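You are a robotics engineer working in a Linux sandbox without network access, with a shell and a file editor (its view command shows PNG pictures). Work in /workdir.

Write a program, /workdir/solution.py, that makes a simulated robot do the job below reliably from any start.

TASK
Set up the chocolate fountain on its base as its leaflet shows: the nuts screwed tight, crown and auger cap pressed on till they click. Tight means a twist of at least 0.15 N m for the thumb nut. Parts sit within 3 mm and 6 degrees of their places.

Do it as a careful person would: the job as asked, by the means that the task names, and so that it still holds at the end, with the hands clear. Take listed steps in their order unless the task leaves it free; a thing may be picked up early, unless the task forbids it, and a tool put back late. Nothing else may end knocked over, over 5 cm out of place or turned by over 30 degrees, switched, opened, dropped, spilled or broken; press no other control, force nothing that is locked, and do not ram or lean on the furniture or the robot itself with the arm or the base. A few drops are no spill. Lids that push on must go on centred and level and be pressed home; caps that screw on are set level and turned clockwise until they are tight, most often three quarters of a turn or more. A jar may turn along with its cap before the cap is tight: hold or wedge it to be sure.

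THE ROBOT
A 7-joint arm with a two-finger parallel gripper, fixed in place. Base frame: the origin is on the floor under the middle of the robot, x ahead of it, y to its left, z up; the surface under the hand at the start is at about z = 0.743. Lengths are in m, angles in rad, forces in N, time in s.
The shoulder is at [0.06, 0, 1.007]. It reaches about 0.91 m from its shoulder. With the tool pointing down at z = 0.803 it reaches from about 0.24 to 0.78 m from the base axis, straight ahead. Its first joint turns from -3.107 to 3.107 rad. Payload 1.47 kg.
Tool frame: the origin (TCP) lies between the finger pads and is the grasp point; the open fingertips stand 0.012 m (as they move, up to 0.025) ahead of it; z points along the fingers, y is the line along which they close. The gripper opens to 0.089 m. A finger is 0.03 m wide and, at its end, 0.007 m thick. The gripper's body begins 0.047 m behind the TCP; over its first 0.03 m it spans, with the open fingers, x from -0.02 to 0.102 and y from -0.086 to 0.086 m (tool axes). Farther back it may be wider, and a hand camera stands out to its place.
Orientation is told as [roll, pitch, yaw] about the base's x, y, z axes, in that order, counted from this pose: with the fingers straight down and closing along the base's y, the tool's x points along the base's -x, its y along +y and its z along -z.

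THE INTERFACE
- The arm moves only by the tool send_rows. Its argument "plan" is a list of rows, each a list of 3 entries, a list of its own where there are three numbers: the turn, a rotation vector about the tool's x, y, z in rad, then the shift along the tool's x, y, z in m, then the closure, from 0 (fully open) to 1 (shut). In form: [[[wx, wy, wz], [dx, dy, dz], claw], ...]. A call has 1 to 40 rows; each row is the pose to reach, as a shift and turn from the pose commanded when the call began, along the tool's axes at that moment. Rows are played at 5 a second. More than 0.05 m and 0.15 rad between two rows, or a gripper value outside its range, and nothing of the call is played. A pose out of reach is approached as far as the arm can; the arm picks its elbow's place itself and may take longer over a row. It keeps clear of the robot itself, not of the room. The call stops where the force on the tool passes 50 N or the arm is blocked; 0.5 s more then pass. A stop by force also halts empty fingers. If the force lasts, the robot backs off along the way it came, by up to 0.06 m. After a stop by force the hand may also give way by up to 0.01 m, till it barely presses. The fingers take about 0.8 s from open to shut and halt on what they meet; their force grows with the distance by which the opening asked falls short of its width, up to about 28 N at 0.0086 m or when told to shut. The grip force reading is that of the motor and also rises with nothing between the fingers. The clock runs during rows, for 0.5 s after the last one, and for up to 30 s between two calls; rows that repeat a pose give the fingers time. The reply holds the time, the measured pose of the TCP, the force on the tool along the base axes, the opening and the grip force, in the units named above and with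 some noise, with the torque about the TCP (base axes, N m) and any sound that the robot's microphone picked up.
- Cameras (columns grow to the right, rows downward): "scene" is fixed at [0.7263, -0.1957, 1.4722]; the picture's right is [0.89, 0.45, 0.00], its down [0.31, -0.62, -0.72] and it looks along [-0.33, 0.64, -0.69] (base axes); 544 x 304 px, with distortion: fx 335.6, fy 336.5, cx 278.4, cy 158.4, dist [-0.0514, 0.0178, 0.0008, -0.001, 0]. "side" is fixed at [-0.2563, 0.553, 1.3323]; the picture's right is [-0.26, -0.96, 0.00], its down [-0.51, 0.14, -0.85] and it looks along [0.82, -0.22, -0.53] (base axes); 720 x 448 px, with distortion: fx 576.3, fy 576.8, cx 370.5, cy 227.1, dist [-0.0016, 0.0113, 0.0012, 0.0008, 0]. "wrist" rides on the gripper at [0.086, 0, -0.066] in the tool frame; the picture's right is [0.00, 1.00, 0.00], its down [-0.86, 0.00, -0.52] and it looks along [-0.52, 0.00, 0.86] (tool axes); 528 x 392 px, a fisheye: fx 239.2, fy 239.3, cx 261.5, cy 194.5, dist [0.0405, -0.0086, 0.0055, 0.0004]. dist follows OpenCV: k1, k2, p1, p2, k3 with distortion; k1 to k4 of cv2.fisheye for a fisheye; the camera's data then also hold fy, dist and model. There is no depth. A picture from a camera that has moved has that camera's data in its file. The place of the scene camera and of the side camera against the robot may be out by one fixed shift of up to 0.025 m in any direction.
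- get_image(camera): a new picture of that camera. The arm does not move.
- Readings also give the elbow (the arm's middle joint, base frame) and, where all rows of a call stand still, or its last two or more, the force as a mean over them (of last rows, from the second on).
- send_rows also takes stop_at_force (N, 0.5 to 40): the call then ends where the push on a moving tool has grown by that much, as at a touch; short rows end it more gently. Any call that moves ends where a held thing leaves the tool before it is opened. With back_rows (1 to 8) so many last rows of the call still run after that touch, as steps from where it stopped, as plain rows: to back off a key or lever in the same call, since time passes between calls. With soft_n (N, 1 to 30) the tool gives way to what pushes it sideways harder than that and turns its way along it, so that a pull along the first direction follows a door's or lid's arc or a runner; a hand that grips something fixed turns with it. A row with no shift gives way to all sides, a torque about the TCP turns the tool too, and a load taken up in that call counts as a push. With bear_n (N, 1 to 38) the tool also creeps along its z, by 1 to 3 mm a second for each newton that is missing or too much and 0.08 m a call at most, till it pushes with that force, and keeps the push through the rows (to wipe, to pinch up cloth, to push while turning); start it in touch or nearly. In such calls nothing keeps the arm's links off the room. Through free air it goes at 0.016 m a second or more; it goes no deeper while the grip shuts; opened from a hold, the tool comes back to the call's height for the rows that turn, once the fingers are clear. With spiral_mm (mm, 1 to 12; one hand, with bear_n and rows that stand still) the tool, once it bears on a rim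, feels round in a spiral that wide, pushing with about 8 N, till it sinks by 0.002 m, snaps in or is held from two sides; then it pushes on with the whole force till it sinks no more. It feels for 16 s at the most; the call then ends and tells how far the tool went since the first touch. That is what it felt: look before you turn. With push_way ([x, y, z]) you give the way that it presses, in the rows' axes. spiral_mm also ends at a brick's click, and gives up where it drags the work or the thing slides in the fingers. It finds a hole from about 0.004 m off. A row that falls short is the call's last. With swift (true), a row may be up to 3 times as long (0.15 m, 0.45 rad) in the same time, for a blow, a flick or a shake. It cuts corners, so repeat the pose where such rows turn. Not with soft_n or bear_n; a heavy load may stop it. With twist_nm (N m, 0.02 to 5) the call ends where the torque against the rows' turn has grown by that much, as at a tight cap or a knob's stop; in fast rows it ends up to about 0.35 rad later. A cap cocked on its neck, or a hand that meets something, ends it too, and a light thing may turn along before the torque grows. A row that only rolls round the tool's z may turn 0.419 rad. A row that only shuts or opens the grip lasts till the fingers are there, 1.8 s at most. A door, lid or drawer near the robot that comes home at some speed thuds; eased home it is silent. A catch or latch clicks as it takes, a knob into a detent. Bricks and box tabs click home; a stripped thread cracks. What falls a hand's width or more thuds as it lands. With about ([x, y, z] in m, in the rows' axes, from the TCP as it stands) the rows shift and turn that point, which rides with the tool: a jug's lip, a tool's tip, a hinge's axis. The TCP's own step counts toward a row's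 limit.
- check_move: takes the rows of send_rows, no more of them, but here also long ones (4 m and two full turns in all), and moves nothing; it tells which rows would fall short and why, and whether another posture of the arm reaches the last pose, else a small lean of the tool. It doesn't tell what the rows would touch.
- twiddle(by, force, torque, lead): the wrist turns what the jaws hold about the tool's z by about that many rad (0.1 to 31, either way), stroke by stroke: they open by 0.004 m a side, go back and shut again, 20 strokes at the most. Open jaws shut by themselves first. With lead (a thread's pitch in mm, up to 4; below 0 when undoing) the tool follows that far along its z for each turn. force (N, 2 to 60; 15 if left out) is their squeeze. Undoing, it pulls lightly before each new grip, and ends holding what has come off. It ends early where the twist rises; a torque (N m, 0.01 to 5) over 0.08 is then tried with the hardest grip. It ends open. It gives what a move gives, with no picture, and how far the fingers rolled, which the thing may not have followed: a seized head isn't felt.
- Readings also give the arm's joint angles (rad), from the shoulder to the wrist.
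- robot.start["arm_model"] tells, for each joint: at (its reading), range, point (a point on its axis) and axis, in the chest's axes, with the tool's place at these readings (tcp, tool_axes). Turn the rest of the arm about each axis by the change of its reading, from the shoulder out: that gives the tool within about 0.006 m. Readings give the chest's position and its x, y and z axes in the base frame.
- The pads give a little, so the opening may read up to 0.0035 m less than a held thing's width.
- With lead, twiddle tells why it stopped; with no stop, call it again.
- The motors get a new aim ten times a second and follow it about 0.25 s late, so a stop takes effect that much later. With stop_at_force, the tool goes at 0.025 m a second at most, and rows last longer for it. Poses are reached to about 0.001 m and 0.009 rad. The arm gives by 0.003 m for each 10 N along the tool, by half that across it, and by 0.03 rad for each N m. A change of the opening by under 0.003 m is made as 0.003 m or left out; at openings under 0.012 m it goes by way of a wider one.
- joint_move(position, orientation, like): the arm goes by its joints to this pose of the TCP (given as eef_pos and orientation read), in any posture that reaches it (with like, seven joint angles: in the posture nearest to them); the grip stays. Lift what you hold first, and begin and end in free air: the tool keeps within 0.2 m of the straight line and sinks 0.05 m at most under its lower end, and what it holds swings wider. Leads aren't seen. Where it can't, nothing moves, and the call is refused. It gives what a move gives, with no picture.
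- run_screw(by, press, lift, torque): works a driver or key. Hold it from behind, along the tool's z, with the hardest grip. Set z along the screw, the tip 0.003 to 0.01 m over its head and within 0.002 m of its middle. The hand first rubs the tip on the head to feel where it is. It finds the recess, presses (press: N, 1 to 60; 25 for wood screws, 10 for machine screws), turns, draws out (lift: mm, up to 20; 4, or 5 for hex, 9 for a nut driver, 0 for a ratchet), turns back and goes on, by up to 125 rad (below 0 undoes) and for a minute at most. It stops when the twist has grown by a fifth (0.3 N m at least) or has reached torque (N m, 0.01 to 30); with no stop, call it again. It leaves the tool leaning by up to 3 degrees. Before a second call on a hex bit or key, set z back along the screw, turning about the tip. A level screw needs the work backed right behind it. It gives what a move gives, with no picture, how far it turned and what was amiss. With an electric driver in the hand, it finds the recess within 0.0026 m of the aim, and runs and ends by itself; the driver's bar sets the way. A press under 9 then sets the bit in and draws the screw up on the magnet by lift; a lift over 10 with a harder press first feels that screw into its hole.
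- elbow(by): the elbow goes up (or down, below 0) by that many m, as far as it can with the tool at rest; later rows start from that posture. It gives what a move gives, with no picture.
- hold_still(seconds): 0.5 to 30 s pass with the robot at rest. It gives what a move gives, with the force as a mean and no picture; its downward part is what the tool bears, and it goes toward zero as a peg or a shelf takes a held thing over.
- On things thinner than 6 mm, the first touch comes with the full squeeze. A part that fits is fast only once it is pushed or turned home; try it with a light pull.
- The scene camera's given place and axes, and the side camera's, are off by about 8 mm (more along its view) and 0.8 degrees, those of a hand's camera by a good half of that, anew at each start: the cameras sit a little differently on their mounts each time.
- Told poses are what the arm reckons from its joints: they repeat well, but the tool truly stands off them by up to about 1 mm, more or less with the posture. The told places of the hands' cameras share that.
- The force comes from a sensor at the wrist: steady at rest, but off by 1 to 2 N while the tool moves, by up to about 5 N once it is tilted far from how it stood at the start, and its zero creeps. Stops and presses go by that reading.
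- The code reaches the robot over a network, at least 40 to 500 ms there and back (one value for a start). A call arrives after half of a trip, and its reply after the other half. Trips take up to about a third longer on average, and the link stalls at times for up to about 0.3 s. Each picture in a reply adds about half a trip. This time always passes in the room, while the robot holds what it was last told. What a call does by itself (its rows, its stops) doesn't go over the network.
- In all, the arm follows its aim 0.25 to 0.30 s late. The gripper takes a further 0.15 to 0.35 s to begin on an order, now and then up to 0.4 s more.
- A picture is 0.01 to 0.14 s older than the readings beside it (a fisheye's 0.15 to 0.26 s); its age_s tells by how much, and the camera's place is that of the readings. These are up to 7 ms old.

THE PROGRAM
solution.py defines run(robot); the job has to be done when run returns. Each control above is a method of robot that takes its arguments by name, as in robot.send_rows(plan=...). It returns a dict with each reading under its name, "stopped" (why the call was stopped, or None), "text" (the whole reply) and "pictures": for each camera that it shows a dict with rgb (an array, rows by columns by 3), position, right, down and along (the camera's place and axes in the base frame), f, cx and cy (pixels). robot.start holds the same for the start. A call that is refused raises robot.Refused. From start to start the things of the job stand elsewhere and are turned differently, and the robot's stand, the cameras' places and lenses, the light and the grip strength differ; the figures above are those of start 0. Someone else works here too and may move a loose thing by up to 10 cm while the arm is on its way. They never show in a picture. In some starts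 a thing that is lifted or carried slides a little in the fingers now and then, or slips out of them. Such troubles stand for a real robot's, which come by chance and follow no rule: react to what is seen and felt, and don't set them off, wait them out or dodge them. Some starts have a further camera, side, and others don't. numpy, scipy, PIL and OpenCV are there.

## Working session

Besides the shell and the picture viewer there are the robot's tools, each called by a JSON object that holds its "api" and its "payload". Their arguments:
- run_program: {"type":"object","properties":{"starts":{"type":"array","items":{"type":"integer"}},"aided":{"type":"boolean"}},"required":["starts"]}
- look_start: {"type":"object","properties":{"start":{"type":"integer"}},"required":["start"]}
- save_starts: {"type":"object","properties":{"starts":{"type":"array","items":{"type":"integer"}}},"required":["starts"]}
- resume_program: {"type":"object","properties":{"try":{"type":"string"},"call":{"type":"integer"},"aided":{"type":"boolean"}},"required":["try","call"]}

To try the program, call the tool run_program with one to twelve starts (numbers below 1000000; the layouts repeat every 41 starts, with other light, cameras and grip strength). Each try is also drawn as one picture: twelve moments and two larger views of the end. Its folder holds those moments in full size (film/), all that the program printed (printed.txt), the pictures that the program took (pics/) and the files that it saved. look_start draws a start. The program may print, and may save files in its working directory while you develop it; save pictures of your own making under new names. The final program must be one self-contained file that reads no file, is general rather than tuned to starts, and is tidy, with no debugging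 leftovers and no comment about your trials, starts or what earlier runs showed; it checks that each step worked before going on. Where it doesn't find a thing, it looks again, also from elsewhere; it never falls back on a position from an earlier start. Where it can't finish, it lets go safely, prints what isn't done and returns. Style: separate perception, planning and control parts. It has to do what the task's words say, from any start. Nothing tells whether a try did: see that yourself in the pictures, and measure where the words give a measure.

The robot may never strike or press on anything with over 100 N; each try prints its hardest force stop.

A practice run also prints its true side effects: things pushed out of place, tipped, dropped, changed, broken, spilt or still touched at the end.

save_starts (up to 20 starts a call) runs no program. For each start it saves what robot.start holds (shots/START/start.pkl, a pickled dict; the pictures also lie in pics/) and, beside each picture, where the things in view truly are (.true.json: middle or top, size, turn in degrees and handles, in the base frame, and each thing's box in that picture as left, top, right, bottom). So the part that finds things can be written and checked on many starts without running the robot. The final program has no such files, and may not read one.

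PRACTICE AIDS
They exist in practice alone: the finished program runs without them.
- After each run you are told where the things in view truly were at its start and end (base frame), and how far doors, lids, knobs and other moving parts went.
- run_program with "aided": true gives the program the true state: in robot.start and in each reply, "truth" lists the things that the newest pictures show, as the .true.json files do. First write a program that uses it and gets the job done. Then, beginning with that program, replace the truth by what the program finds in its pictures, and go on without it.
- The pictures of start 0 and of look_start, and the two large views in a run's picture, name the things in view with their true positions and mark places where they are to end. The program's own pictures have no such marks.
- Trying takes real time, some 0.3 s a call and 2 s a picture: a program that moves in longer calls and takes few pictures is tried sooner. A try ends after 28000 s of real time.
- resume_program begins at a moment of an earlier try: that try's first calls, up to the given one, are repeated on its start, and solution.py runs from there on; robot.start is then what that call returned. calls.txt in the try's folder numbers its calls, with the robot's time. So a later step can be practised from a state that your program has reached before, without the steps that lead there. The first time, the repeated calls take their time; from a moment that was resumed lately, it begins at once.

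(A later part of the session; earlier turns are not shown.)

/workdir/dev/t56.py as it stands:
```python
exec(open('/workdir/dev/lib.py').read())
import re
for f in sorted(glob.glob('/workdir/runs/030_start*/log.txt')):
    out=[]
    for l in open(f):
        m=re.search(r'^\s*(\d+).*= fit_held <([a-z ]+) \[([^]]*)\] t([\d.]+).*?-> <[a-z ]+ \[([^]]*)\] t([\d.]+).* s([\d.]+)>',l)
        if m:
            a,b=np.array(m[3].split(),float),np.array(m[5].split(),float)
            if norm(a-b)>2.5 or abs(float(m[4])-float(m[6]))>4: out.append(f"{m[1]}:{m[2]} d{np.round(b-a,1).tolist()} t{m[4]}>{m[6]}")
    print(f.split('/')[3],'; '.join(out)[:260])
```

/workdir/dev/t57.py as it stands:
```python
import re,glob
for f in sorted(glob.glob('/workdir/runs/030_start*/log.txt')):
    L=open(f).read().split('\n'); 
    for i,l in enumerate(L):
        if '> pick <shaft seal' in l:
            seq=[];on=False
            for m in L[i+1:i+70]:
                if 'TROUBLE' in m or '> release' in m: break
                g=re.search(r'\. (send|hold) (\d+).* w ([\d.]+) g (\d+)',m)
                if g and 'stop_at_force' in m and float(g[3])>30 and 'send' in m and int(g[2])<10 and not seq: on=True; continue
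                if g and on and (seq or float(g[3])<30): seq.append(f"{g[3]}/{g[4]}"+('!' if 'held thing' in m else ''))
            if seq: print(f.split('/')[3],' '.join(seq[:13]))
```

{"api": "run_program", "payload": {"starts": [23,22,12,15,28,18,27,29,24,16,11,20], "aided": true}}

```text
start 23: the program ran to its end; ended at 1559 s after 733 calls; force stops 0; side effects: none; picture: runs/030_start23/film.png
truly, at the start (base frame, m): fountain base middle [0.571, 0.419, 0.791], turned -45.0 degrees; shaft seal middle [0.445, 0.35, 0.748], turned -158.0 degrees; fountain auger middle [0.415, 0.462, 0.824], turned -45.0 degrees; fountain tower middle [0.467, 0.585, 0.822], turned -89.0 degrees; crumb screen middle [0.286, 0.443, 0.755], turned -45.0 degrees; largest tier middle [0.775, 0.33, 0.756], turned -23.0 degrees; large tier middle [0.573, 0.076, 0.756], turned -113.0 degrees; small tier middle [0.663, 0.215, 0.756], turned -87.0 degrees; smallest tier middle [0.511, 0.251, 0.756], turned -33.0 degrees; thumb nut middle [0.47, 0.134, 0.749], turned -97.0 degrees; thumb nut middle [0.403, 0.286, 0.751], turned 3.0 degrees; thumb nut middle [0.423, 0.18, 0.749], turned -105.0 degrees; fountain crown middle [0.354, 0.339, 0.754], turned -82.0 degrees; auger cap middle [0.406, 0.39, 0.757], turned 137.0 degrees
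truly, at the end (base frame, m): fountain base middle [0.558, 0.443, 0.791], turned -37.0 degrees; shaft seal middle [0.559, 0.444, 0.82], turned -154.0 degrees; fountain auger middle [0.559, 0.443, 0.906], turned -40.0 degrees; fountain tower middle [0.564, 0.432, 0.894], turned -157.0 degrees; crumb screen middle [0.56, 0.443, 0.827], turned -64.0 degrees; largest tier middle [0.559, 0.444, 0.865], turned -1.0 degrees; large tier middle [0.559, 0.443, 0.894], turned -78.0 degrees; small tier middle [0.559, 0.443, 0.921], turned -62.0 degrees; smallest tier middle [0.559, 0.442, 0.947], turned -21.0 degrees; thumb nut middle [0.588, 0.482, 0.827], turned -71.0 degrees; thumb nut middle [0.51, 0.45, 0.827], turned 14.0 degrees; thumb nut middle [0.577, 0.398, 0.827], turned 80.0 degrees; fountain crown middle [0.559, 0.443, 0.975], turned -92.0 degrees; auger cap middle [0.559, 0.443, 0.986], turned 130.0 degrees; chocolate fountain leaflet middle [0.726, 0.679, 0.873], turned -47.0 degrees
time 1559.2 calls 733 views 84

start 22: the program ran to its end; ended at 1593 s after 753 calls; force stops 0; side effects: none; picture: runs/030_start22/film.png
truly, at the start (base frame, m): fountain base middle [0.563, 0.289, 0.791], turned -47.0 degrees; shaft seal middle [0.481, 0.392, 0.748], turned 75.0 degrees; fountain auger middle [0.415, 0.32, 0.824], turned -45.0 degrees; fountain tower middle [0.429, 0.459, 0.822], turned -45.0 degrees; crumb screen middle [0.309, 0.266, 0.755], turned 48.0 degrees; largest tier middle [0.748, 0.133, 0.756], turned -45.0 degrees; large tier middle [0.598, -0.028, 0.756], turned -45.0 degrees; small tier middle [0.619, 0.097, 0.756], turned -45.0 degrees; smallest tier middle [0.491, 0.128, 0.756], turned -142.0 degrees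; thumb nut middle [0.376, 0.142, 0.751], turned 44.0 degrees; thumb nut middle [0.418, 0.043, 0.748], turned -145.0 degrees; thumb nut middle [0.656, 0.183, 0.751], turned 144.0 degrees; fountain crown middle [0.417, 0.181, 0.754], turned 53.0 degrees; auger cap middle [0.718, 0.228, 0.757], turned 41.0 degrees; lantern cell middle [0.684, -0.119, 0.774], turned -45.0 degrees; lantern cell middle [0.733, -0.071, 0.774], turned -45.0 degrees
truly, at the end (base frame, m): fountain base middle [0.541, 0.29, 0.791], turned -46.0 degrees; shaft seal middle [0.541, 0.29, 0.82], turned 142.0 degrees; fountain auger middle [0.541, 0.29, 0.906], turned -45.0 degrees; fountain tower middle [0.549, 0.299, 0.894], turned -45.0 degrees; crumb screen middle [0.54, 0.291, 0.827], turned 32.0 degrees; largest tier middle [0.541, 0.291, 0.865], turned -21.0 degrees; large tier middle [0.541, 0.291, 0.894], turned -10.0 degrees; small tier middle [0.541, 0.29, 0.921], turned -20.0 degrees; smallest tier middle [0.541, 0.29, 0.947], turned -127.0 degrees; thumb nut middle [0.576, 0.324, 0.827], turned -169.0 degrees; thumb nut middle [0.553, 0.243, 0.827], turned -176.0 degrees; thumb nut middle [0.493, 0.304, 0.827], turned 30.0 degrees; fountain crown middle [0.541, 0.291, 0.975], turned 58.0 degrees; auger cap middle [0.541, 0.291, 0.986], turned 56.0 degrees; chocolate fountain leaflet middle [0.772, 0.472, 0.873], turned -35.0 degrees
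Once more: the shaft seal is not seen square between the fingers.
Once more: the crumb screen did not come up: stopped in row 5: the held thing left the tool; the commanded pose is now the measured one.
time 1592.8 calls 753 views 93

start 12: the program ran to its end; ended at 1806 s after 857 calls; force stops 0; side effects: none; picture: runs/030_start12/film.png
truly, at the start (base frame, m): fountain base middle [0.606, 0.384, 0.791], turned -45.0 degrees; shaft seal middle [0.376, 0.292, 0.748], turned -30.0 degrees; fountain auger middle [0.451, 0.426, 0.824], turned -45.0 degrees; fountain tower middle [0.509, 0.6, 0.822], turned 57.0 degrees; crumb screen middle [0.298, 0.406, 0.755], turned 102.0 degrees; largest tier middle [0.777, 0.285, 0.756], turned -158.0 degrees; large tier middle [0.608, 0.074, 0.756], turned -141.0 degrees; small tier middle [0.673, 0.181, 0.756], turned -48.0 degrees; smallest tier middle [0.534, 0.217, 0.756], turned -51.0 degrees; thumb nut middle [0.501, 0.278, 0.751], turned 42.0 degrees; thumb nut middle [0.467, 0.192, 0.751], turned -47.0 degrees; thumb nut middle [0.506, 0.471, 0.751], turned -101.0 degrees; fountain crown middle [0.441, 0.32, 0.754], turned 65.0 degrees; auger cap middle [0.485, 0.144, 0.757], turned 16.0 degrees; lantern cell middle [0.72, -0.013, 0.774], turned -45.0 degrees
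truly, at the end (base frame, m): fountain base middle [0.601, 0.386, 0.791], turned -56.0 degrees; shaft seal middle [0.601, 0.386, 0.82], turned -127.0 degrees; fountain auger middle [0.601, 0.386, 0.906], turned -51.0 degrees; fountain tower middle [0.591, 0.391, 0.894], turned 64.0 degrees; crumb screen middle [0.6, 0.387, 0.827], turned 79.0 degrees; largest tier middle [0.601, 0.386, 0.865], turned -144.0 degrees; large tier middle [0.602, 0.386, 0.894], turned -118.0 degrees; small tier middle [0.601, 0.385, 0.921], turned -34.0 degrees; smallest tier middle [0.601, 0.386, 0.947], turned -52.0 degrees; thumb nut middle [0.641, 0.413, 0.827], turned -169.0 degrees; thumb nut middle [0.557, 0.407, 0.827], turned 179.0 degrees; thumb nut middle [0.605, 0.337, 0.827], turned -22.0 degrees; fountain crown middle [0.602, 0.386, 0.975], turned 65.0 degrees; auger cap middle [0.602, 0.386, 0.986], turned 28.0 degrees; chocolate fountain leaflet middle [0.879, 0.507, 0.873], turned -48.0 degrees
Once more: the shaft seal is not seen square between the fingers.
Once more: the shaft seal does not go down.
time 1805.5 calls 857 views 100

start 15: the program ran to its end; ended at 1642 s after 761 calls; force stops 0; side effects: none; picture: runs/030_start15/film.png
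truly, at the start (base frame, m): fountain base middle [0.569, 0.361, 0.791], turned -47.0 degrees; shaft seal middle [0.362, 0.171, 0.747], turned -83.0 degrees; fountain auger middle [0.415, 0.391, 0.824], turned -45.0 degrees; fountain tower middle [0.439, 0.503, 0.822], turned 65.0 degrees; crumb screen middle [0.289, 0.367, 0.755], turned -41.0 degrees; largest tier middle [0.722, 0.253, 0.756], turned -36.0 degrees; large tier middle [0.598, 0.042, 0.756], turned -45.0 degrees; small tier middle [0.619, 0.168, 0.756], turned -45.0 degrees; smallest tier middle [0.499, 0.195, 0.756], turned -45.0 degrees; thumb nut middle [0.418, 0.216, 0.751], turned -52.0 degrees; thumb nut middle [0.545, 0.136, 0.751], turned 59.0 degrees; thumb nut middle [0.475, 0.123, 0.751], turned -35.0 degrees; fountain crown middle [0.449, 0.274, 0.754], turned -57.0 degrees; auger cap middle [0.505, 0.091, 0.757], turned -51.0 degrees
truly, at the end (base frame, m): fountain base middle [0.562, 0.382, 0.791], turned -41.0 degrees; shaft seal middle [0.562, 0.382, 0.82], turned -72.0 degrees; fountain auger middle [0.563, 0.382, 0.906], turned -40.0 degrees; fountain tower middle [0.551, 0.385, 0.894], turned 79.0 degrees; crumb screen middle [0.563, 0.383, 0.827], turned 89.0 degrees; largest tier middle [0.563, 0.383, 0.865], turned -17.0 degrees; large tier middle [0.563, 0.382, 0.894], turned -12.0 degrees; small tier middle [0.563, 0.382, 0.921], turned -26.0 degrees; smallest tier middle [0.563, 0.383, 0.947], turned -36.0 degrees; thumb nut middle [0.514, 0.391, 0.827], turned -41.0 degrees; thumb nut middle [0.594, 0.419, 0.827], turned -21.0 degrees; thumb nut middle [0.579, 0.335, 0.827], turned 104.0 degrees; fountain crown middle [0.563, 0.382, 0.975], turned -58.0 degrees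; auger cap middle [0.563, 0.382, 0.986], turned -19.0 degrees; chocolate fountain leaflet middle [0.82, 0.472, 0.873], turned -48.0 degrees
Once more: the crumb screen does not go down.
time 1641.8 calls 761 views 97

start 28: the program ran to its end; ended at 1369 s after 666 calls; force stops 0; side effects: none; picture: runs/030_start28/film.png
truly, at the start (base frame, m): fountain base middle [0.55, -0.107, 0.791], turned -90.0 degrees; shaft seal middle [0.575, 0.039, 0.748], turned -111.0 degrees; fountain auger middle [0.47, 0.033, 0.824], turned -90.0 degrees; fountain tower middle [0.58, 0.147, 0.822], turned 40.0 degrees; crumb screen middle [0.364, 0.108, 0.755], turned -94.0 degrees; largest tier middle [0.606, -0.303, 0.756], turned 44.0 degrees; large tier middle [0.353, -0.343, 0.756], turned -90.0 degrees; small tier middle [0.457, -0.269, 0.756], turned -90.0 degrees; smallest tier middle [0.393, -0.167, 0.756], turned -74.0 degrees; thumb nut middle [0.278, -0.046, 0.75], turned 136.0 degrees; thumb nut middle [0.293, -0.167, 0.751], turned -64.0 degrees; thumb nut middle [0.422, -0.088, 0.751], turned 174.0 degrees; fountain crown middle [0.346, -0.036, 0.754], turned -9.0 degrees; auger cap middle [0.419, -0.007, 0.757], turned 127.0 degrees; lantern cell middle [0.35, -0.468, 0.774], turned -90.0 degrees; lantern cell middle [0.418, -0.468, 0.774], turned -90.0 degrees
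truly, at the end (base frame, m): fountain base middle [0.55, -0.107, 0.791], turned -90.0 degrees; fountain auger middle [0.549, -0.107, 0.906], turned -89.0 degrees; fountain tower middle [0.544, -0.097, 0.894], turned 30.0 degrees; crumb screen middle [0.55, -0.108, 0.827], turned -121.0 degrees; largest tier middle [0.55, -0.108, 0.865], turned 64.0 degrees; large tier middle [0.55, -0.108, 0.894], turned -50.0 degrees; small tier middle [0.55, -0.108, 0.921], turned -70.0 degrees; smallest tier middle [0.55, -0.107, 0.947], turned -54.0 degrees; thumb nut middle [0.599, -0.107, 0.827], turned 135.0 degrees; thumb nut middle [0.525, -0.149, 0.827], turned 158.0 degrees; thumb nut middle [0.525, -0.065, 0.827], turned 50.0 degrees; fountain crown middle [0.55, -0.107, 0.975], turned -23.0 degrees; auger cap middle [0.55, -0.107, 0.986], turned 118.0 degrees; chocolate fountain leaflet middle [0.844, -0.103, 0.873], turned -85.0 degrees
Once more: the crown did not come up: stopped in row 7: the held thing left the tool; the commanded pose is now the measured one.
Once more: the crown is no longer where it was.
time 1369.2 calls 666 views 93

start 18: the program ran to its end; ended at 1418 s after 661 calls; force stops 0; side effects: none; picture: runs/030_start18/film.png
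truly, at the start (base frame, m): fountain base middle [0.537, 0.322, 0.791], turned -43.0 degrees; shaft seal middle [0.38, 0.19, 0.748], turned -34.0 degrees; fountain auger middle [0.38, 0.356, 0.824], turned -45.0 degrees; fountain tower middle [0.39, 0.491, 0.822], turned -146.0 degrees; crumb screen middle [0.25, 0.337, 0.755], turned -45.0 degrees; largest tier middle [0.713, 0.168, 0.756], turned -45.0 degrees; large tier middle [0.563, 0.007, 0.756], turned -45.0 degrees; small tier middle [0.584, 0.133, 0.756], turned -45.0 degrees; smallest tier middle [0.477, 0.161, 0.756], turned -45.0 degrees; thumb nut middle [0.411, 0.127, 0.751], turned -58.0 degrees; thumb nut middle [0.465, 0.429, 0.751], turned -139.0 degrees; thumb nut middle [0.359, 0.267, 0.751], turned 178.0 degrees; fountain crown middle [0.423, 0.232, 0.754], turned -52.0 degrees; auger cap middle [0.452, 0.058, 0.757], turned 16.0 degrees
truly, at the end (base frame, m): fountain base middle [0.517, 0.321, 0.791], turned -42.0 degrees; shaft seal middle [0.517, 0.322, 0.82], turned -25.0 degrees; fountain auger middle [0.517, 0.322, 0.906], turned -42.0 degrees; fountain tower middle [0.521, 0.311, 0.894], turned -162.0 degrees; crumb screen middle [0.517, 0.321, 0.827], turned -79.0 degrees; largest tier middle [0.517, 0.321, 0.865], turned -18.0 degrees; large tier middle [0.517, 0.322, 0.894], turned -17.0 degrees; small tier middle [0.517, 0.322, 0.921], turned -28.0 degrees; smallest tier middle [0.518, 0.321, 0.947], turned -29.0 degrees; thumb nut middle [0.532, 0.275, 0.827], turned -71.0 degrees; thumb nut middle [0.55, 0.358, 0.827], turned 139.0 degrees; thumb nut middle [0.469, 0.332, 0.827], turned -175.0 degrees; fountain crown middle [0.517, 0.322, 0.975], turned -41.0 degrees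; auger cap middle [0.517, 0.322, 0.986], turned 43.0 degrees; chocolate fountain leaflet middle [0.675, 0.527, 0.873], turned -43.0 degrees
time 1417.7 calls 661 views 78

start 27: the program ran to its end; ended at 1538 s after 710 calls; force stops 0; side effects: none; picture: runs/030_start27/film.png
truly, at the start (base frame, m): fountain base middle [0.472, 0.39, 0.791], turned -46.0 degrees; shaft seal middle [0.333, 0.182, 0.748], turned 143.0 degrees; fountain auger middle [0.309, 0.426, 0.824], turned -45.0 degrees; fountain tower middle [0.397, 0.56, 0.822], turned -55.0 degrees; crumb screen middle [0.167, 0.387, 0.755], turned -136.0 degrees; largest tier middle [0.658, 0.283, 0.756], turned 15.0 degrees; large tier middle [0.492, 0.078, 0.756], turned -45.0 degrees; small tier middle [0.531, 0.196, 0.756], turned -53.0 degrees; smallest tier middle [0.4, 0.222, 0.756], turned -49.0 degrees; thumb nut middle [0.209, 0.265, 0.751], turned -72.0 degrees; thumb nut middle [0.433, 0.142, 0.751], turned 110.0 degrees; thumb nut middle [0.277, 0.213, 0.751], turned -159.0 degrees; fountain crown middle [0.321, 0.288, 0.754], turned -7.0 degrees; auger cap middle [0.362, 0.117, 0.757], turned -13.0 degrees
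truly, at the end (base frame, m): fountain base middle [0.453, 0.386, 0.791], turned -47.0 degrees; shaft seal middle [0.453, 0.386, 0.82], turned 157.0 degrees; fountain auger middle [0.453, 0.386, 0.906], turned -47.0 degrees; fountain tower middle [0.462, 0.394, 0.894], turned -47.0 degrees; crumb screen middle [0.453, 0.385, 0.827], turned -172.0 degrees; largest tier middle [0.454, 0.385, 0.865], turned 37.0 degrees; large tier middle [0.454, 0.386, 0.894], turned -12.0 degrees; small tier middle [0.454, 0.386, 0.921], turned -30.0 degrees; smallest tier middle [0.454, 0.386, 0.947], turned -37.0 degrees; thumb nut middle [0.406, 0.4, 0.827], turned 31.0 degrees; thumb nut middle [0.464, 0.338, 0.827], turned 104.0 degrees; thumb nut middle [0.489, 0.419, 0.827], turned -76.0 degrees; fountain crown middle [0.454, 0.386, 0.975], turned 173.0 degrees; auger cap middle [0.454, 0.386, 0.986], turned 10.0 degrees; chocolate fountain leaflet middle [0.744, 0.489, 0.873], turned -46.0 degrees
Once more: the thumb nut left the fingers.
Once more: the thumb nut is no longer where it was.
time 1538.2 calls 710 views 106

start 29: the program ran to its end; ended at 1689 s after 798 calls; force stops 0; side effects: none; picture: runs/030_start29/film.png
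truly, at the start (base frame, m): fountain base middle [0.606, 0.384, 0.791], turned -45.0 degrees; shaft seal middle [0.434, 0.329, 0.748], turned 27.0 degrees; fountain auger middle [0.451, 0.426, 0.824], turned -45.0 degrees; fountain tower middle [0.535, 0.563, 0.822], turned 74.0 degrees; crumb screen middle [0.327, 0.406, 0.755], turned -47.0 degrees; largest tier middle [0.793, 0.302, 0.756], turned -166.0 degrees; large tier middle [0.634, 0.078, 0.756], turned -45.0 degrees; small tier middle [0.713, 0.178, 0.756], turned -41.0 degrees; smallest tier middle [0.547, 0.232, 0.756], turned -45.0 degrees; thumb nut middle [0.51, 0.158, 0.751], turned -71.0 degrees; thumb nut middle [0.481, 0.309, 0.751], turned 40.0 degrees; thumb nut middle [0.4, 0.218, 0.751], turned 31.0 degrees; fountain crown middle [0.373, 0.544, 0.754], turned 39.0 degrees; auger cap middle [0.558, 0.134, 0.757], turned 113.0 degrees
truly, at the end (base frame, m): fountain base middle [0.59, 0.397, 0.791], turned -38.0 degrees; shaft seal middle [0.59, 0.397, 0.82], turned 26.0 degrees; fountain auger middle [0.59, 0.398, 0.906], turned -38.0 degrees; fountain tower middle [0.579, 0.399, 0.894], turned 82.0 degrees; crumb screen middle [0.59, 0.397, 0.827], turned -81.0 degrees; largest tier middle [0.59, 0.397, 0.865], turned -144.0 degrees; large tier middle [0.59, 0.398, 0.894], turned -5.0 degrees; small tier middle [0.591, 0.397, 0.921], turned -19.0 degrees; smallest tier middle [0.591, 0.397, 0.947], turned -34.0 degrees; thumb nut middle [0.541, 0.404, 0.827], turned -178.0 degrees; thumb nut middle [0.62, 0.436, 0.827], turned -84.0 degrees; thumb nut middle [0.608, 0.352, 0.827], turned 12.0 degrees; fountain crown middle [0.591, 0.397, 0.975], turned 12.0 degrees; auger cap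 middle [0.591, 0.397, 0.986], turned 135.0 degrees; chocolate fountain leaflet middle [0.79, 0.622, 0.873], turned -43.0 degrees
Once more: the crumb screen left the fingers.
Once more: the crumb screen did not come up: stopped in row 7: the held thing left the tool; the commanded pose is now the measured one.
Once more: the large tier left the fingers.
time 1688.6 calls 798 views 105

start 24: the program ran to its end; ended at 1618 s after 712 calls; force stops 0; side effects: none; picture: runs/030_start24/film.png
truly, at the start (base frame, m): fountain base middle [0.606, 0.384, 0.791], turned -45.0 degrees; shaft seal middle [0.407, 0.46, 0.748], turned -25.0 degrees; fountain auger middle [0.451, 0.426, 0.824], turned -45.0 degrees; fountain tower middle [0.472, 0.548, 0.822], turned -70.0 degrees; crumb screen middle [0.315, 0.376, 0.755], turned 29.0 degrees; largest tier middle [0.833, 0.287, 0.756], turned 136.0 degrees; large tier middle [0.583, 0.09, 0.756], turned -38.0 degrees; small tier middle [0.723, 0.161, 0.756], turned -150.0 degrees; smallest tier middle [0.558, 0.223, 0.756], turned -41.0 degrees; thumb nut middle [0.516, 0.162, 0.751], turned -65.0 degrees; thumb nut middle [0.433, 0.174, 0.75], turned 38.0 degrees; thumb nut middle [0.483, 0.127, 0.75], turned -130.0 degrees; fountain crown middle [0.414, 0.268, 0.754], turned 86.0 degrees; auger cap middle [0.655, 0.232, 0.757], turned -9.0 degrees
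truly, at the end (base frame, m): fountain base middle [0.585, 0.404, 0.791], turned -37.0 degrees; shaft seal middle [0.585, 0.404, 0.82], turned -32.0 degrees; fountain auger middle [0.585, 0.404, 0.906], turned -34.0 degrees; fountain tower middle [0.593, 0.414, 0.894], turned -37.0 degrees; crumb screen middle [0.586, 0.404, 0.827], turned 9.0 degrees; largest tier middle [0.585, 0.404, 0.865], turned 158.0 degrees; large tier middle [0.585, 0.405, 0.894], turned -5.0 degrees; small tier middle [0.585, 0.404, 0.921], turned -130.0 degrees; smallest tier middle [0.586, 0.404, 0.947], turned -29.0 degrees; thumb nut middle [0.615, 0.443, 0.827], turned 88.0 degrees; thumb nut middle [0.537, 0.411, 0.827], turned 158.0 degrees; thumb nut middle [0.604, 0.359, 0.827], turned 99.0 degrees; fountain crown middle [0.586, 0.405, 0.975], turned 88.0 degrees; auger cap middle [0.586, 0.405, 0.986], turned 4.0 degrees; chocolate fountain leaflet middle [0.838, 0.597, 0.873], turned -43.0 degrees
Once more: the crown is no longer where it was.
time 1617.9 calls 712 views 89

start 16: the program ran to its end; ended at 1673 s after 699 calls; force stops 0; side effects: none; picture: runs/030_start16/film.png
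truly, at the start (base frame, m): fountain base middle [0.645, 0.35, 0.791], turned -43.0 degrees; shaft seal middle [0.457, 0.23, 0.748], turned 134.0 degrees; fountain auger middle [0.486, 0.391, 0.824], turned -45.0 degrees; fountain tower middle [0.503, 0.49, 0.822], turned -41.0 degrees; crumb screen middle [0.354, 0.368, 0.755], turned -42.0 degrees; largest tier middle [0.819, 0.203, 0.756], turned -45.0 degrees; large tier middle [0.669, 0.042, 0.756], turned -45.0 degrees; small tier middle [0.69, 0.168, 0.756], turned -45.0 degrees; smallest tier middle [0.583, 0.196, 0.756], turned -45.0 degrees; thumb nut middle [0.552, 0.051, 0.749], turned -79.0 degrees; thumb nut middle [0.725, 0.249, 0.751], turned -123.0 degrees; thumb nut middle [0.409, 0.261, 0.751], turned 135.0 degrees; fountain crown middle [0.485, 0.29, 0.754], turned 65.0 degrees; auger cap middle [0.743, 0.097, 0.757], turned -4.0 degrees
truly, at the end (base frame, m): fountain base middle [0.619, 0.343, 0.791], turned -40.0 degrees; shaft seal middle [0.62, 0.343, 0.82], turned 134.0 degrees; fountain auger middle [0.619, 0.343, 0.906], turned -38.0 degrees; fountain tower middle [0.627, 0.352, 0.894], turned -40.0 degrees; crumb screen middle [0.619, 0.344, 0.827], turned -61.0 degrees; largest tier middle [0.62, 0.344, 0.865], turned -25.0 degrees; large tier middle [0.619, 0.343, 0.894], turned -15.0 degrees; small tier middle [0.62, 0.343, 0.921], turned -35.0 degrees; smallest tier middle [0.619, 0.343, 0.947], turned -35.0 degrees; thumb nut middle [0.636, 0.297, 0.827], turned 150.0 degrees; thumb nut middle [0.571, 0.351, 0.827], turned 139.0 degrees; fountain crown middle [0.62, 0.343, 0.975], turned 62.0 degrees; auger cap middle [0.62, 0.343, 0.986], turned 15.0 degrees; chocolate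 fountain leaflet middle [0.784, 0.582, 0.873], turned -36.0 degrees
time 1673.2 calls 699 views 85

start 11: the program ran to its end; ended at 1586 s after 734 calls; force stops 0; side effects: none; picture: runs/030_start11/film.png
truly, at the start (base frame, m): fountain base middle [0.677, 0.313, 0.791], turned -45.0 degrees; shaft seal middle [0.404, 0.471, 0.746], turned 102.0 degrees; fountain auger middle [0.521, 0.356, 0.824], turned -45.0 degrees; fountain tower middle [0.564, 0.508, 0.822], turned -112.0 degrees; crumb screen middle [0.401, 0.327, 0.755], turned -45.0 degrees; largest tier middle [0.845, 0.218, 0.756], turned 40.0 degrees; large tier middle [0.704, -0.027, 0.756], turned 50.0 degrees; small tier middle [0.746, 0.133, 0.756], turned -43.0 degrees; smallest tier middle [0.622, 0.159, 0.756], turned -49.0 degrees; thumb nut middle [0.561, 0.375, 0.751], turned 56.0 degrees; thumb nut middle [0.656, 0.074, 0.751], turned -161.0 degrees; thumb nut middle [0.611, 0.05, 0.751], turned -84.0 degrees; fountain crown middle [0.515, 0.206, 0.754], turned -58.0 degrees; auger cap middle [0.806, 0.076, 0.757], turned -21.0 degrees
truly, at the end (base frame, m): fountain base middle [0.649, 0.308, 0.791], turned -45.0 degrees; shaft seal middle [0.649, 0.308, 0.82], turned 74.0 degrees; fountain auger middle [0.649, 0.308, 0.906], turned -44.0 degrees; fountain tower middle [0.652, 0.297, 0.894], turned -165.0 degrees; crumb screen middle [0.648, 0.308, 0.827], turned -58.0 degrees; largest tier middle [0.649, 0.308, 0.865], turned 55.0 degrees; large tier middle [0.649, 0.308, 0.894], turned 84.0 degrees; small tier middle [0.649, 0.308, 0.921], turned -28.0 degrees; smallest tier middle [0.649, 0.308, 0.947], turned -44.0 degrees; thumb nut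 middle [0.683, 0.343, 0.827], turned 4.0 degrees; thumb nut middle [0.601, 0.32, 0.827], turned 99.0 degrees; thumb nut middle [0.662, 0.261, 0.827], turned -74.0 degrees; fountain crown middle [0.649, 0.308, 0.975], turned -55.0 degrees; auger cap middle [0.649, 0.308, 0.986], turned 4.0 degrees; chocolate fountain leaflet middle [0.914, 0.441, 0.873], turned -47.0 degrees
Once more: the crumb screen is no longer where it was.
time 1585.8 calls 734 views 91

start 20: the program ran to its end; ended at 1488 s after 708 calls; force stops 0; side effects: none; picture: runs/030_start20/film.png
truly, at the start (base frame, m): fountain base middle [0.552, -0.095, 0.791], turned -92.0 degrees; shaft seal middle [0.39, -0.002, 0.748], turned 112.0 degrees; fountain auger middle [0.47, 0.033, 0.824], turned -90.0 degrees; fountain tower middle [0.648, 0.129, 0.821], turned -81.0 degrees; crumb screen middle [0.365, 0.111, 0.755], turned -90.0 degrees; largest tier middle [0.594, -0.327, 0.756], turned -83.0 degrees; large tier middle [0.353, -0.343, 0.756], turned -90.0 degrees; small tier middle [0.457, -0.269, 0.756], turned -90.0 degrees; smallest tier middle [0.491, 0.104, 0.756], turned 88.0 degrees; thumb nut middle [0.411, -0.194, 0.751], turned -74.0 degrees; thumb nut middle [0.274, -0.163, 0.75], turned -107.0 degrees; thumb nut middle [0.384, -0.067, 0.751], turned 103.0 degrees; fountain crown middle [0.346, -0.142, 0.754], turned -3.0 degrees; auger cap middle [0.441, -0.364, 0.757], turned -100.0 degrees
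truly, at the end (base frame, m): fountain base middle [0.552, -0.094, 0.791], turned -93.0 degrees; shaft seal middle [0.552, -0.095, 0.82], turned 101.0 degrees; fountain auger middle [0.552, -0.095, 0.906], turned -92.0 degrees; fountain tower middle [0.564, -0.095, 0.894], turned -93.0 degrees; crumb screen middle [0.552, -0.094, 0.827], turned -124.0 degrees; largest tier middle [0.552, -0.095, 0.865], turned -56.0 degrees; large tier middle [0.552, -0.095, 0.894], turned -53.0 degrees; small tier middle [0.552, -0.094, 0.921], turned -62.0 degrees; smallest tier middle [0.551, -0.095, 0.947], turned 64.0 degrees; thumb nut middle [0.601, -0.097, 0.827], turned -8.0 degrees; thumb nut middle [0.529, -0.051, 0.827], turned -30.0 degrees; thumb nut middle [0.526, -0.136, 0.827], turned 50.0 degrees; fountain crown middle [0.552, -0.094, 0.975], turned 12.0 degrees; auger cap middle [0.552, -0.094, 0.986], turned -63.0 degrees; chocolate fountain leaflet middle [0.859, -0.103, 0.873], turned -90.0 degrees
Once more: the thumb nut left the fingers.
time 1488.4 calls 708 views 101
```

```bash
cd /workdir; for s in 22 28 27 29 20; do echo == $s; grep -B4 "TROUBLE.*\(left the\|come up\)" runs/030_start$s/log.txt | grep "send\|fit_held\|TROUBLE" | sed 's/ q \[[^]]*\]//; s/ e1\.[0-9]*//; s/{.stop_at_force.: 4.0}/G/; s/  */ /g; s/; the comm.*//' | cut -c1-170 | head -14; done; grep "fit_seated <shaft" runs/030_start28/log.txt | cut -c1-160; grep "fit_seated <thumb\|< tighten" runs/030_start16/log.txt | cut -c1-170 | tail -9
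```

```text
== 22
 515 1167.5 . send 1 [252.7 227.6 786. ] F [ 1.1 -0.8 -0.3] T-0.03 h129.9 w 2.1 g 24
 516 1169.0 . send 7 [252.6 227.8 817.2] F [ 1.2 -0.2 -0.9] T-0.07 h130.0 w 0.0 g 23 stopped in row 5: the held thing left the tool
 516 1169.0 TROUBLE pick the crumb screen did not come up: stopped in row 5: the held thing left the tool
== 28
 526 1142.5 . send 1 [346.9 -35.1 778.7] F [-0.5 0.4 2.8] T-0.03 h49.7 w 55.1 g 28
 527 1144.8 . send 7 [347. -34.6 818.7] F [ 0.4 0.1 -0.9] T-0.03 h49.8 w 44.3 g 0 stopped in row 7: the held thing left the tool
 527 1144.8 TROUBLE pick the crown did not come up: stopped in row 7: the held thing left the tool
== 27
 143 267.7 . send 40 [301.6 231.7 894.7] F [ 0.7 0. -0.9] T0.04 h140.6 w 0.0 g 22 heard: thud stopped in row 9: the held thing left the tool
 143 267.7 TROUBLE travel the thumb nut left the fingers
== 29
 489 1129.3 . send 16 [278.7 358. 962.9] F [-0.4 -0.2 -0.4] T0.03 h139.7 w 0.0 g 21 stopped in row 4: the held thing left the tool
 489 1129.3 TROUBLE travel the crumb screen left the fingers
 517 1193.5 . send 1 [282.4 325.9 785.1] F [-0.4 0.5 -0.2] T0.09 h-30.2 w 2.0 g 24
 518 1195.2 . send 7 [282.4 325.6 824.4] F [ 0.1 -0.2 -0.4] T0.01 h-30.4 w 0.0 g 23 stopped in row 7: the held thing left the tool
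 518 1195.2 TROUBLE pick the crumb screen did not come up: stopped in row 7: the held thing left the tool
 616 1379.2 . send 18 [ 630.2 88.2 1011.9] F [ 0.2 0.5 -0.3] T-0.05 h108.9 w 0.0 g 14 heard: thud stopped in row 5: the held thing left the tool
 616 1379.2 TROUBLE travel the large tier left the fingers
== 20
 149 282.5 . send 33 [ 453. -200.4 1110.8] F [ 0. -0.2 0.3] T-0.01 h79.0 w 0.0 g 20 heard: thud stopped in row 13: the held thing left the tool
 149 282.5 TROUBLE travel the thumb nut left the fingers
  64  125.5    = fit_seated <shaft seal [ 551.  -107.5  823.8] t0.1 s0.50> -> <shaft seal [ 550.1 -107.1  815.6] t0.1 s0.79> 0.7883
 212  503.5    < tighten True h0.0 [0.24, 0.24, 0.16, 0.2, 0.16, 0.09, 0.06, 0.11, 0.16, 0.18, 0.26, 0.22, 0.25] cpu0
 217  509.5    = fit_seated <thumb nut [596.9 361.3 817.9] t0.0 s0.46> -> <thumb nut [596.3 361.7 818.1] t0.4 s0.36> 0.3628
 309  767.4    < tighten True h0.0 [0.25, 0.24, 0.16, 0.2, 0.23, 0.14, 0.1, 0.15, 0.03, 0.05, 0.1, 0.22] cpu0
 314  772.7    = fit_seated <thumb nut [658.9 304.3 818. ] t0.0 s0.50> -> <thumb nut [658.4 303.4 818.1] t2.0 s0.34> 0.3424
 430 1108.2    < tighten True h0.0 [0.19, 0.27, 0.26] cpu0
 435 1114.2    = fit_seated <thumb nut [602.6 387.1 818. ] t0.0 s0.38> -> <thumb nut [601.1 387.1 818.2] t1.2 s0.35> 0.3485
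```

```bash
cd /workdir; sed -i "s/02\[678\]_start/030_start/" dev/t56.py dev/t57.py; python3 dev/t56.py | cut -c1-300; python3 dev/t57.py | head -20; grep -c GONE runs/030_start*/log.txt | grep -v ":0"
```

```text
030_start11 
030_start12 151:shaft seal d[-2.5, -0.6, -0.3] t0.3>16.0; 637:crumb screen d[-2.3, 1.3, -1.0] t0.2>1.0
030_start15 481:crumb screen d[-0.6, 0.9, 5.6] t0.1>0.7; 535:crumb screen d[0.6, -0.6, -2.7] t0.3>0.5
030_start16 
030_start18 450:crumb screen d[1.7, -1.3, 2.2] t0.1>0.9
030_start20 498:crumb screen d[1.1, -1.1, 3.1] t0.2>1.3
030_start22 39:shaft seal d[-1.4, 2.0, -2.1] t6.2>4.5; 550:crumb screen d[1.6, -0.1, 3.2] t0.1>1.7
030_start23 
030_start24 482:crumb screen d[1.7, -0.8, 2.6] t0.3>1.4
030_start27 502:crumb screen d[-1.2, 1.6, 2.0] t0.4>1.0
030_start28 398:crumb screen d[0.5, -3.0, -1.2] t0.3>1.0
030_start29 558:crumb screen d[0.6, -2.9, -1.6] t0.2>2.7; 590:largest tier d[-0.1, -0.4, -5.8] t0.3>0.4
030_start11 19.6/3 20.0/3 20.0/3 20.0/3 20.0/3 20.0/4 20.0/3 20.0/3 20.0/3 20.5/5
030_start12 18.3/0 18.3/0 18.3/0 18.3/0
030_start12 28.5/0! 19.1/2 19.1/2 19.1/3 19.1/3 19.1/2 19.1/2 19.1/2 20.3/4 20.3/4 20.3/5 20.3/4 20.3/4
030_start12 19.5/4 19.5/3 19.5/3 19.5/4 19.5/3 19.5/4 19.5/3 19.5/4 20.7/6
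030_start15 20.1/3 20.1/3 20.1/4 20.1/4 20.1/4 20.1/4 20.1/3 20.1/3 20.8/6
030_start16 20.5/5 20.5/5 20.5/5 20.5/5 20.5/6 20.5/5 20.5/5 20.5/5 22.0/9
030_start18 26.2/2! 19.4/2 19.4/3 19.4/3 19.4/2 19.4/2 19.4/2 19.4/2 20.5/4 20.5/5 20.5/5 20.5/8 20.5/8
030_start20 20.0/3 20.0/3 20.0/3 20.0/3 20.0/3 20.0/3 20.0/3 20.0/3 21.6/7
030_start22 20.0/4 20.0/4 20.0/4 20.0/4
030_start22 20.0/3 20.0/3 20.0/3 20.0/3 20.0/3 20.0/3 20.0/3 20.0/3 20.0/3 20.0/3 20.3/4
030_start23 20.0/5 20.0/5 20.0/5 20.0/4 20.0/5 20.0/4 20.0/5 20.0/5 21.6/11
030_start24 20.0/4 20.0/5 20.0/4 20.0/4 20.0/4 20.0/4 20.0/4 20.0/4 21.5/11
030_start27 19.5/4 19.5/4 19.5/4 19.5/4 19.5/4 19.5/4 19.5/4 19.5/4 19.5/4 20.7/9
030_start28 20.5/3 20.5/3 20.5/4 20.5/4 20.2/3 20.2/3 20.2/3 20.2/3 21.2/5 21.2/6 21.2/6 21.2/6
030_start29 24.4/2! 19.6/2 19.6/3 19.6/3 19.6/3 19.6/3 19.6/2 19.6/3 20.7/6
```

```bash
cd /workdir && ls && wc -l dev/src/*.py && cat dev/build.sh && ls runs | tail -15
```

```text
__pycache__
dev
log.txt
mont.py
pics
runs
shots
solution.py
start0
tmp
up.py
    16 dev/src/00_head.py
   114 dev/src/10_geometry.py
   236 dev/src/20_shapes.py
    79 dev/src/30_views.py
   244 dev/src/31_fit.py
   200 dev/src/32_search.py
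    59 dev/src/33_scene.py
    73 dev/src/34_tracking.py
    80 dev/src/41_kinematics.py
   447 dev/src/42_planner.py
   140 dev/src/50_arm.py
   335 dev/src/60_worker.py
   383 dev/src/70_job.py
  2406 total
#!/bin/bash
# build.sh [final]
cd /workdir; cat dev/src/*.py > solution.py; [ "$1" = final ] || cat dev/tail.py >> solution.py; python3 -m py_compile solution.py && wc -l solution.py
029_start64
029_start68
029_start70
030_start11
030_start12
030_start15
030_start16
030_start18
030_start20
030_start22
030_start23
030_start24
030_start27
030_start28
030_start29
```

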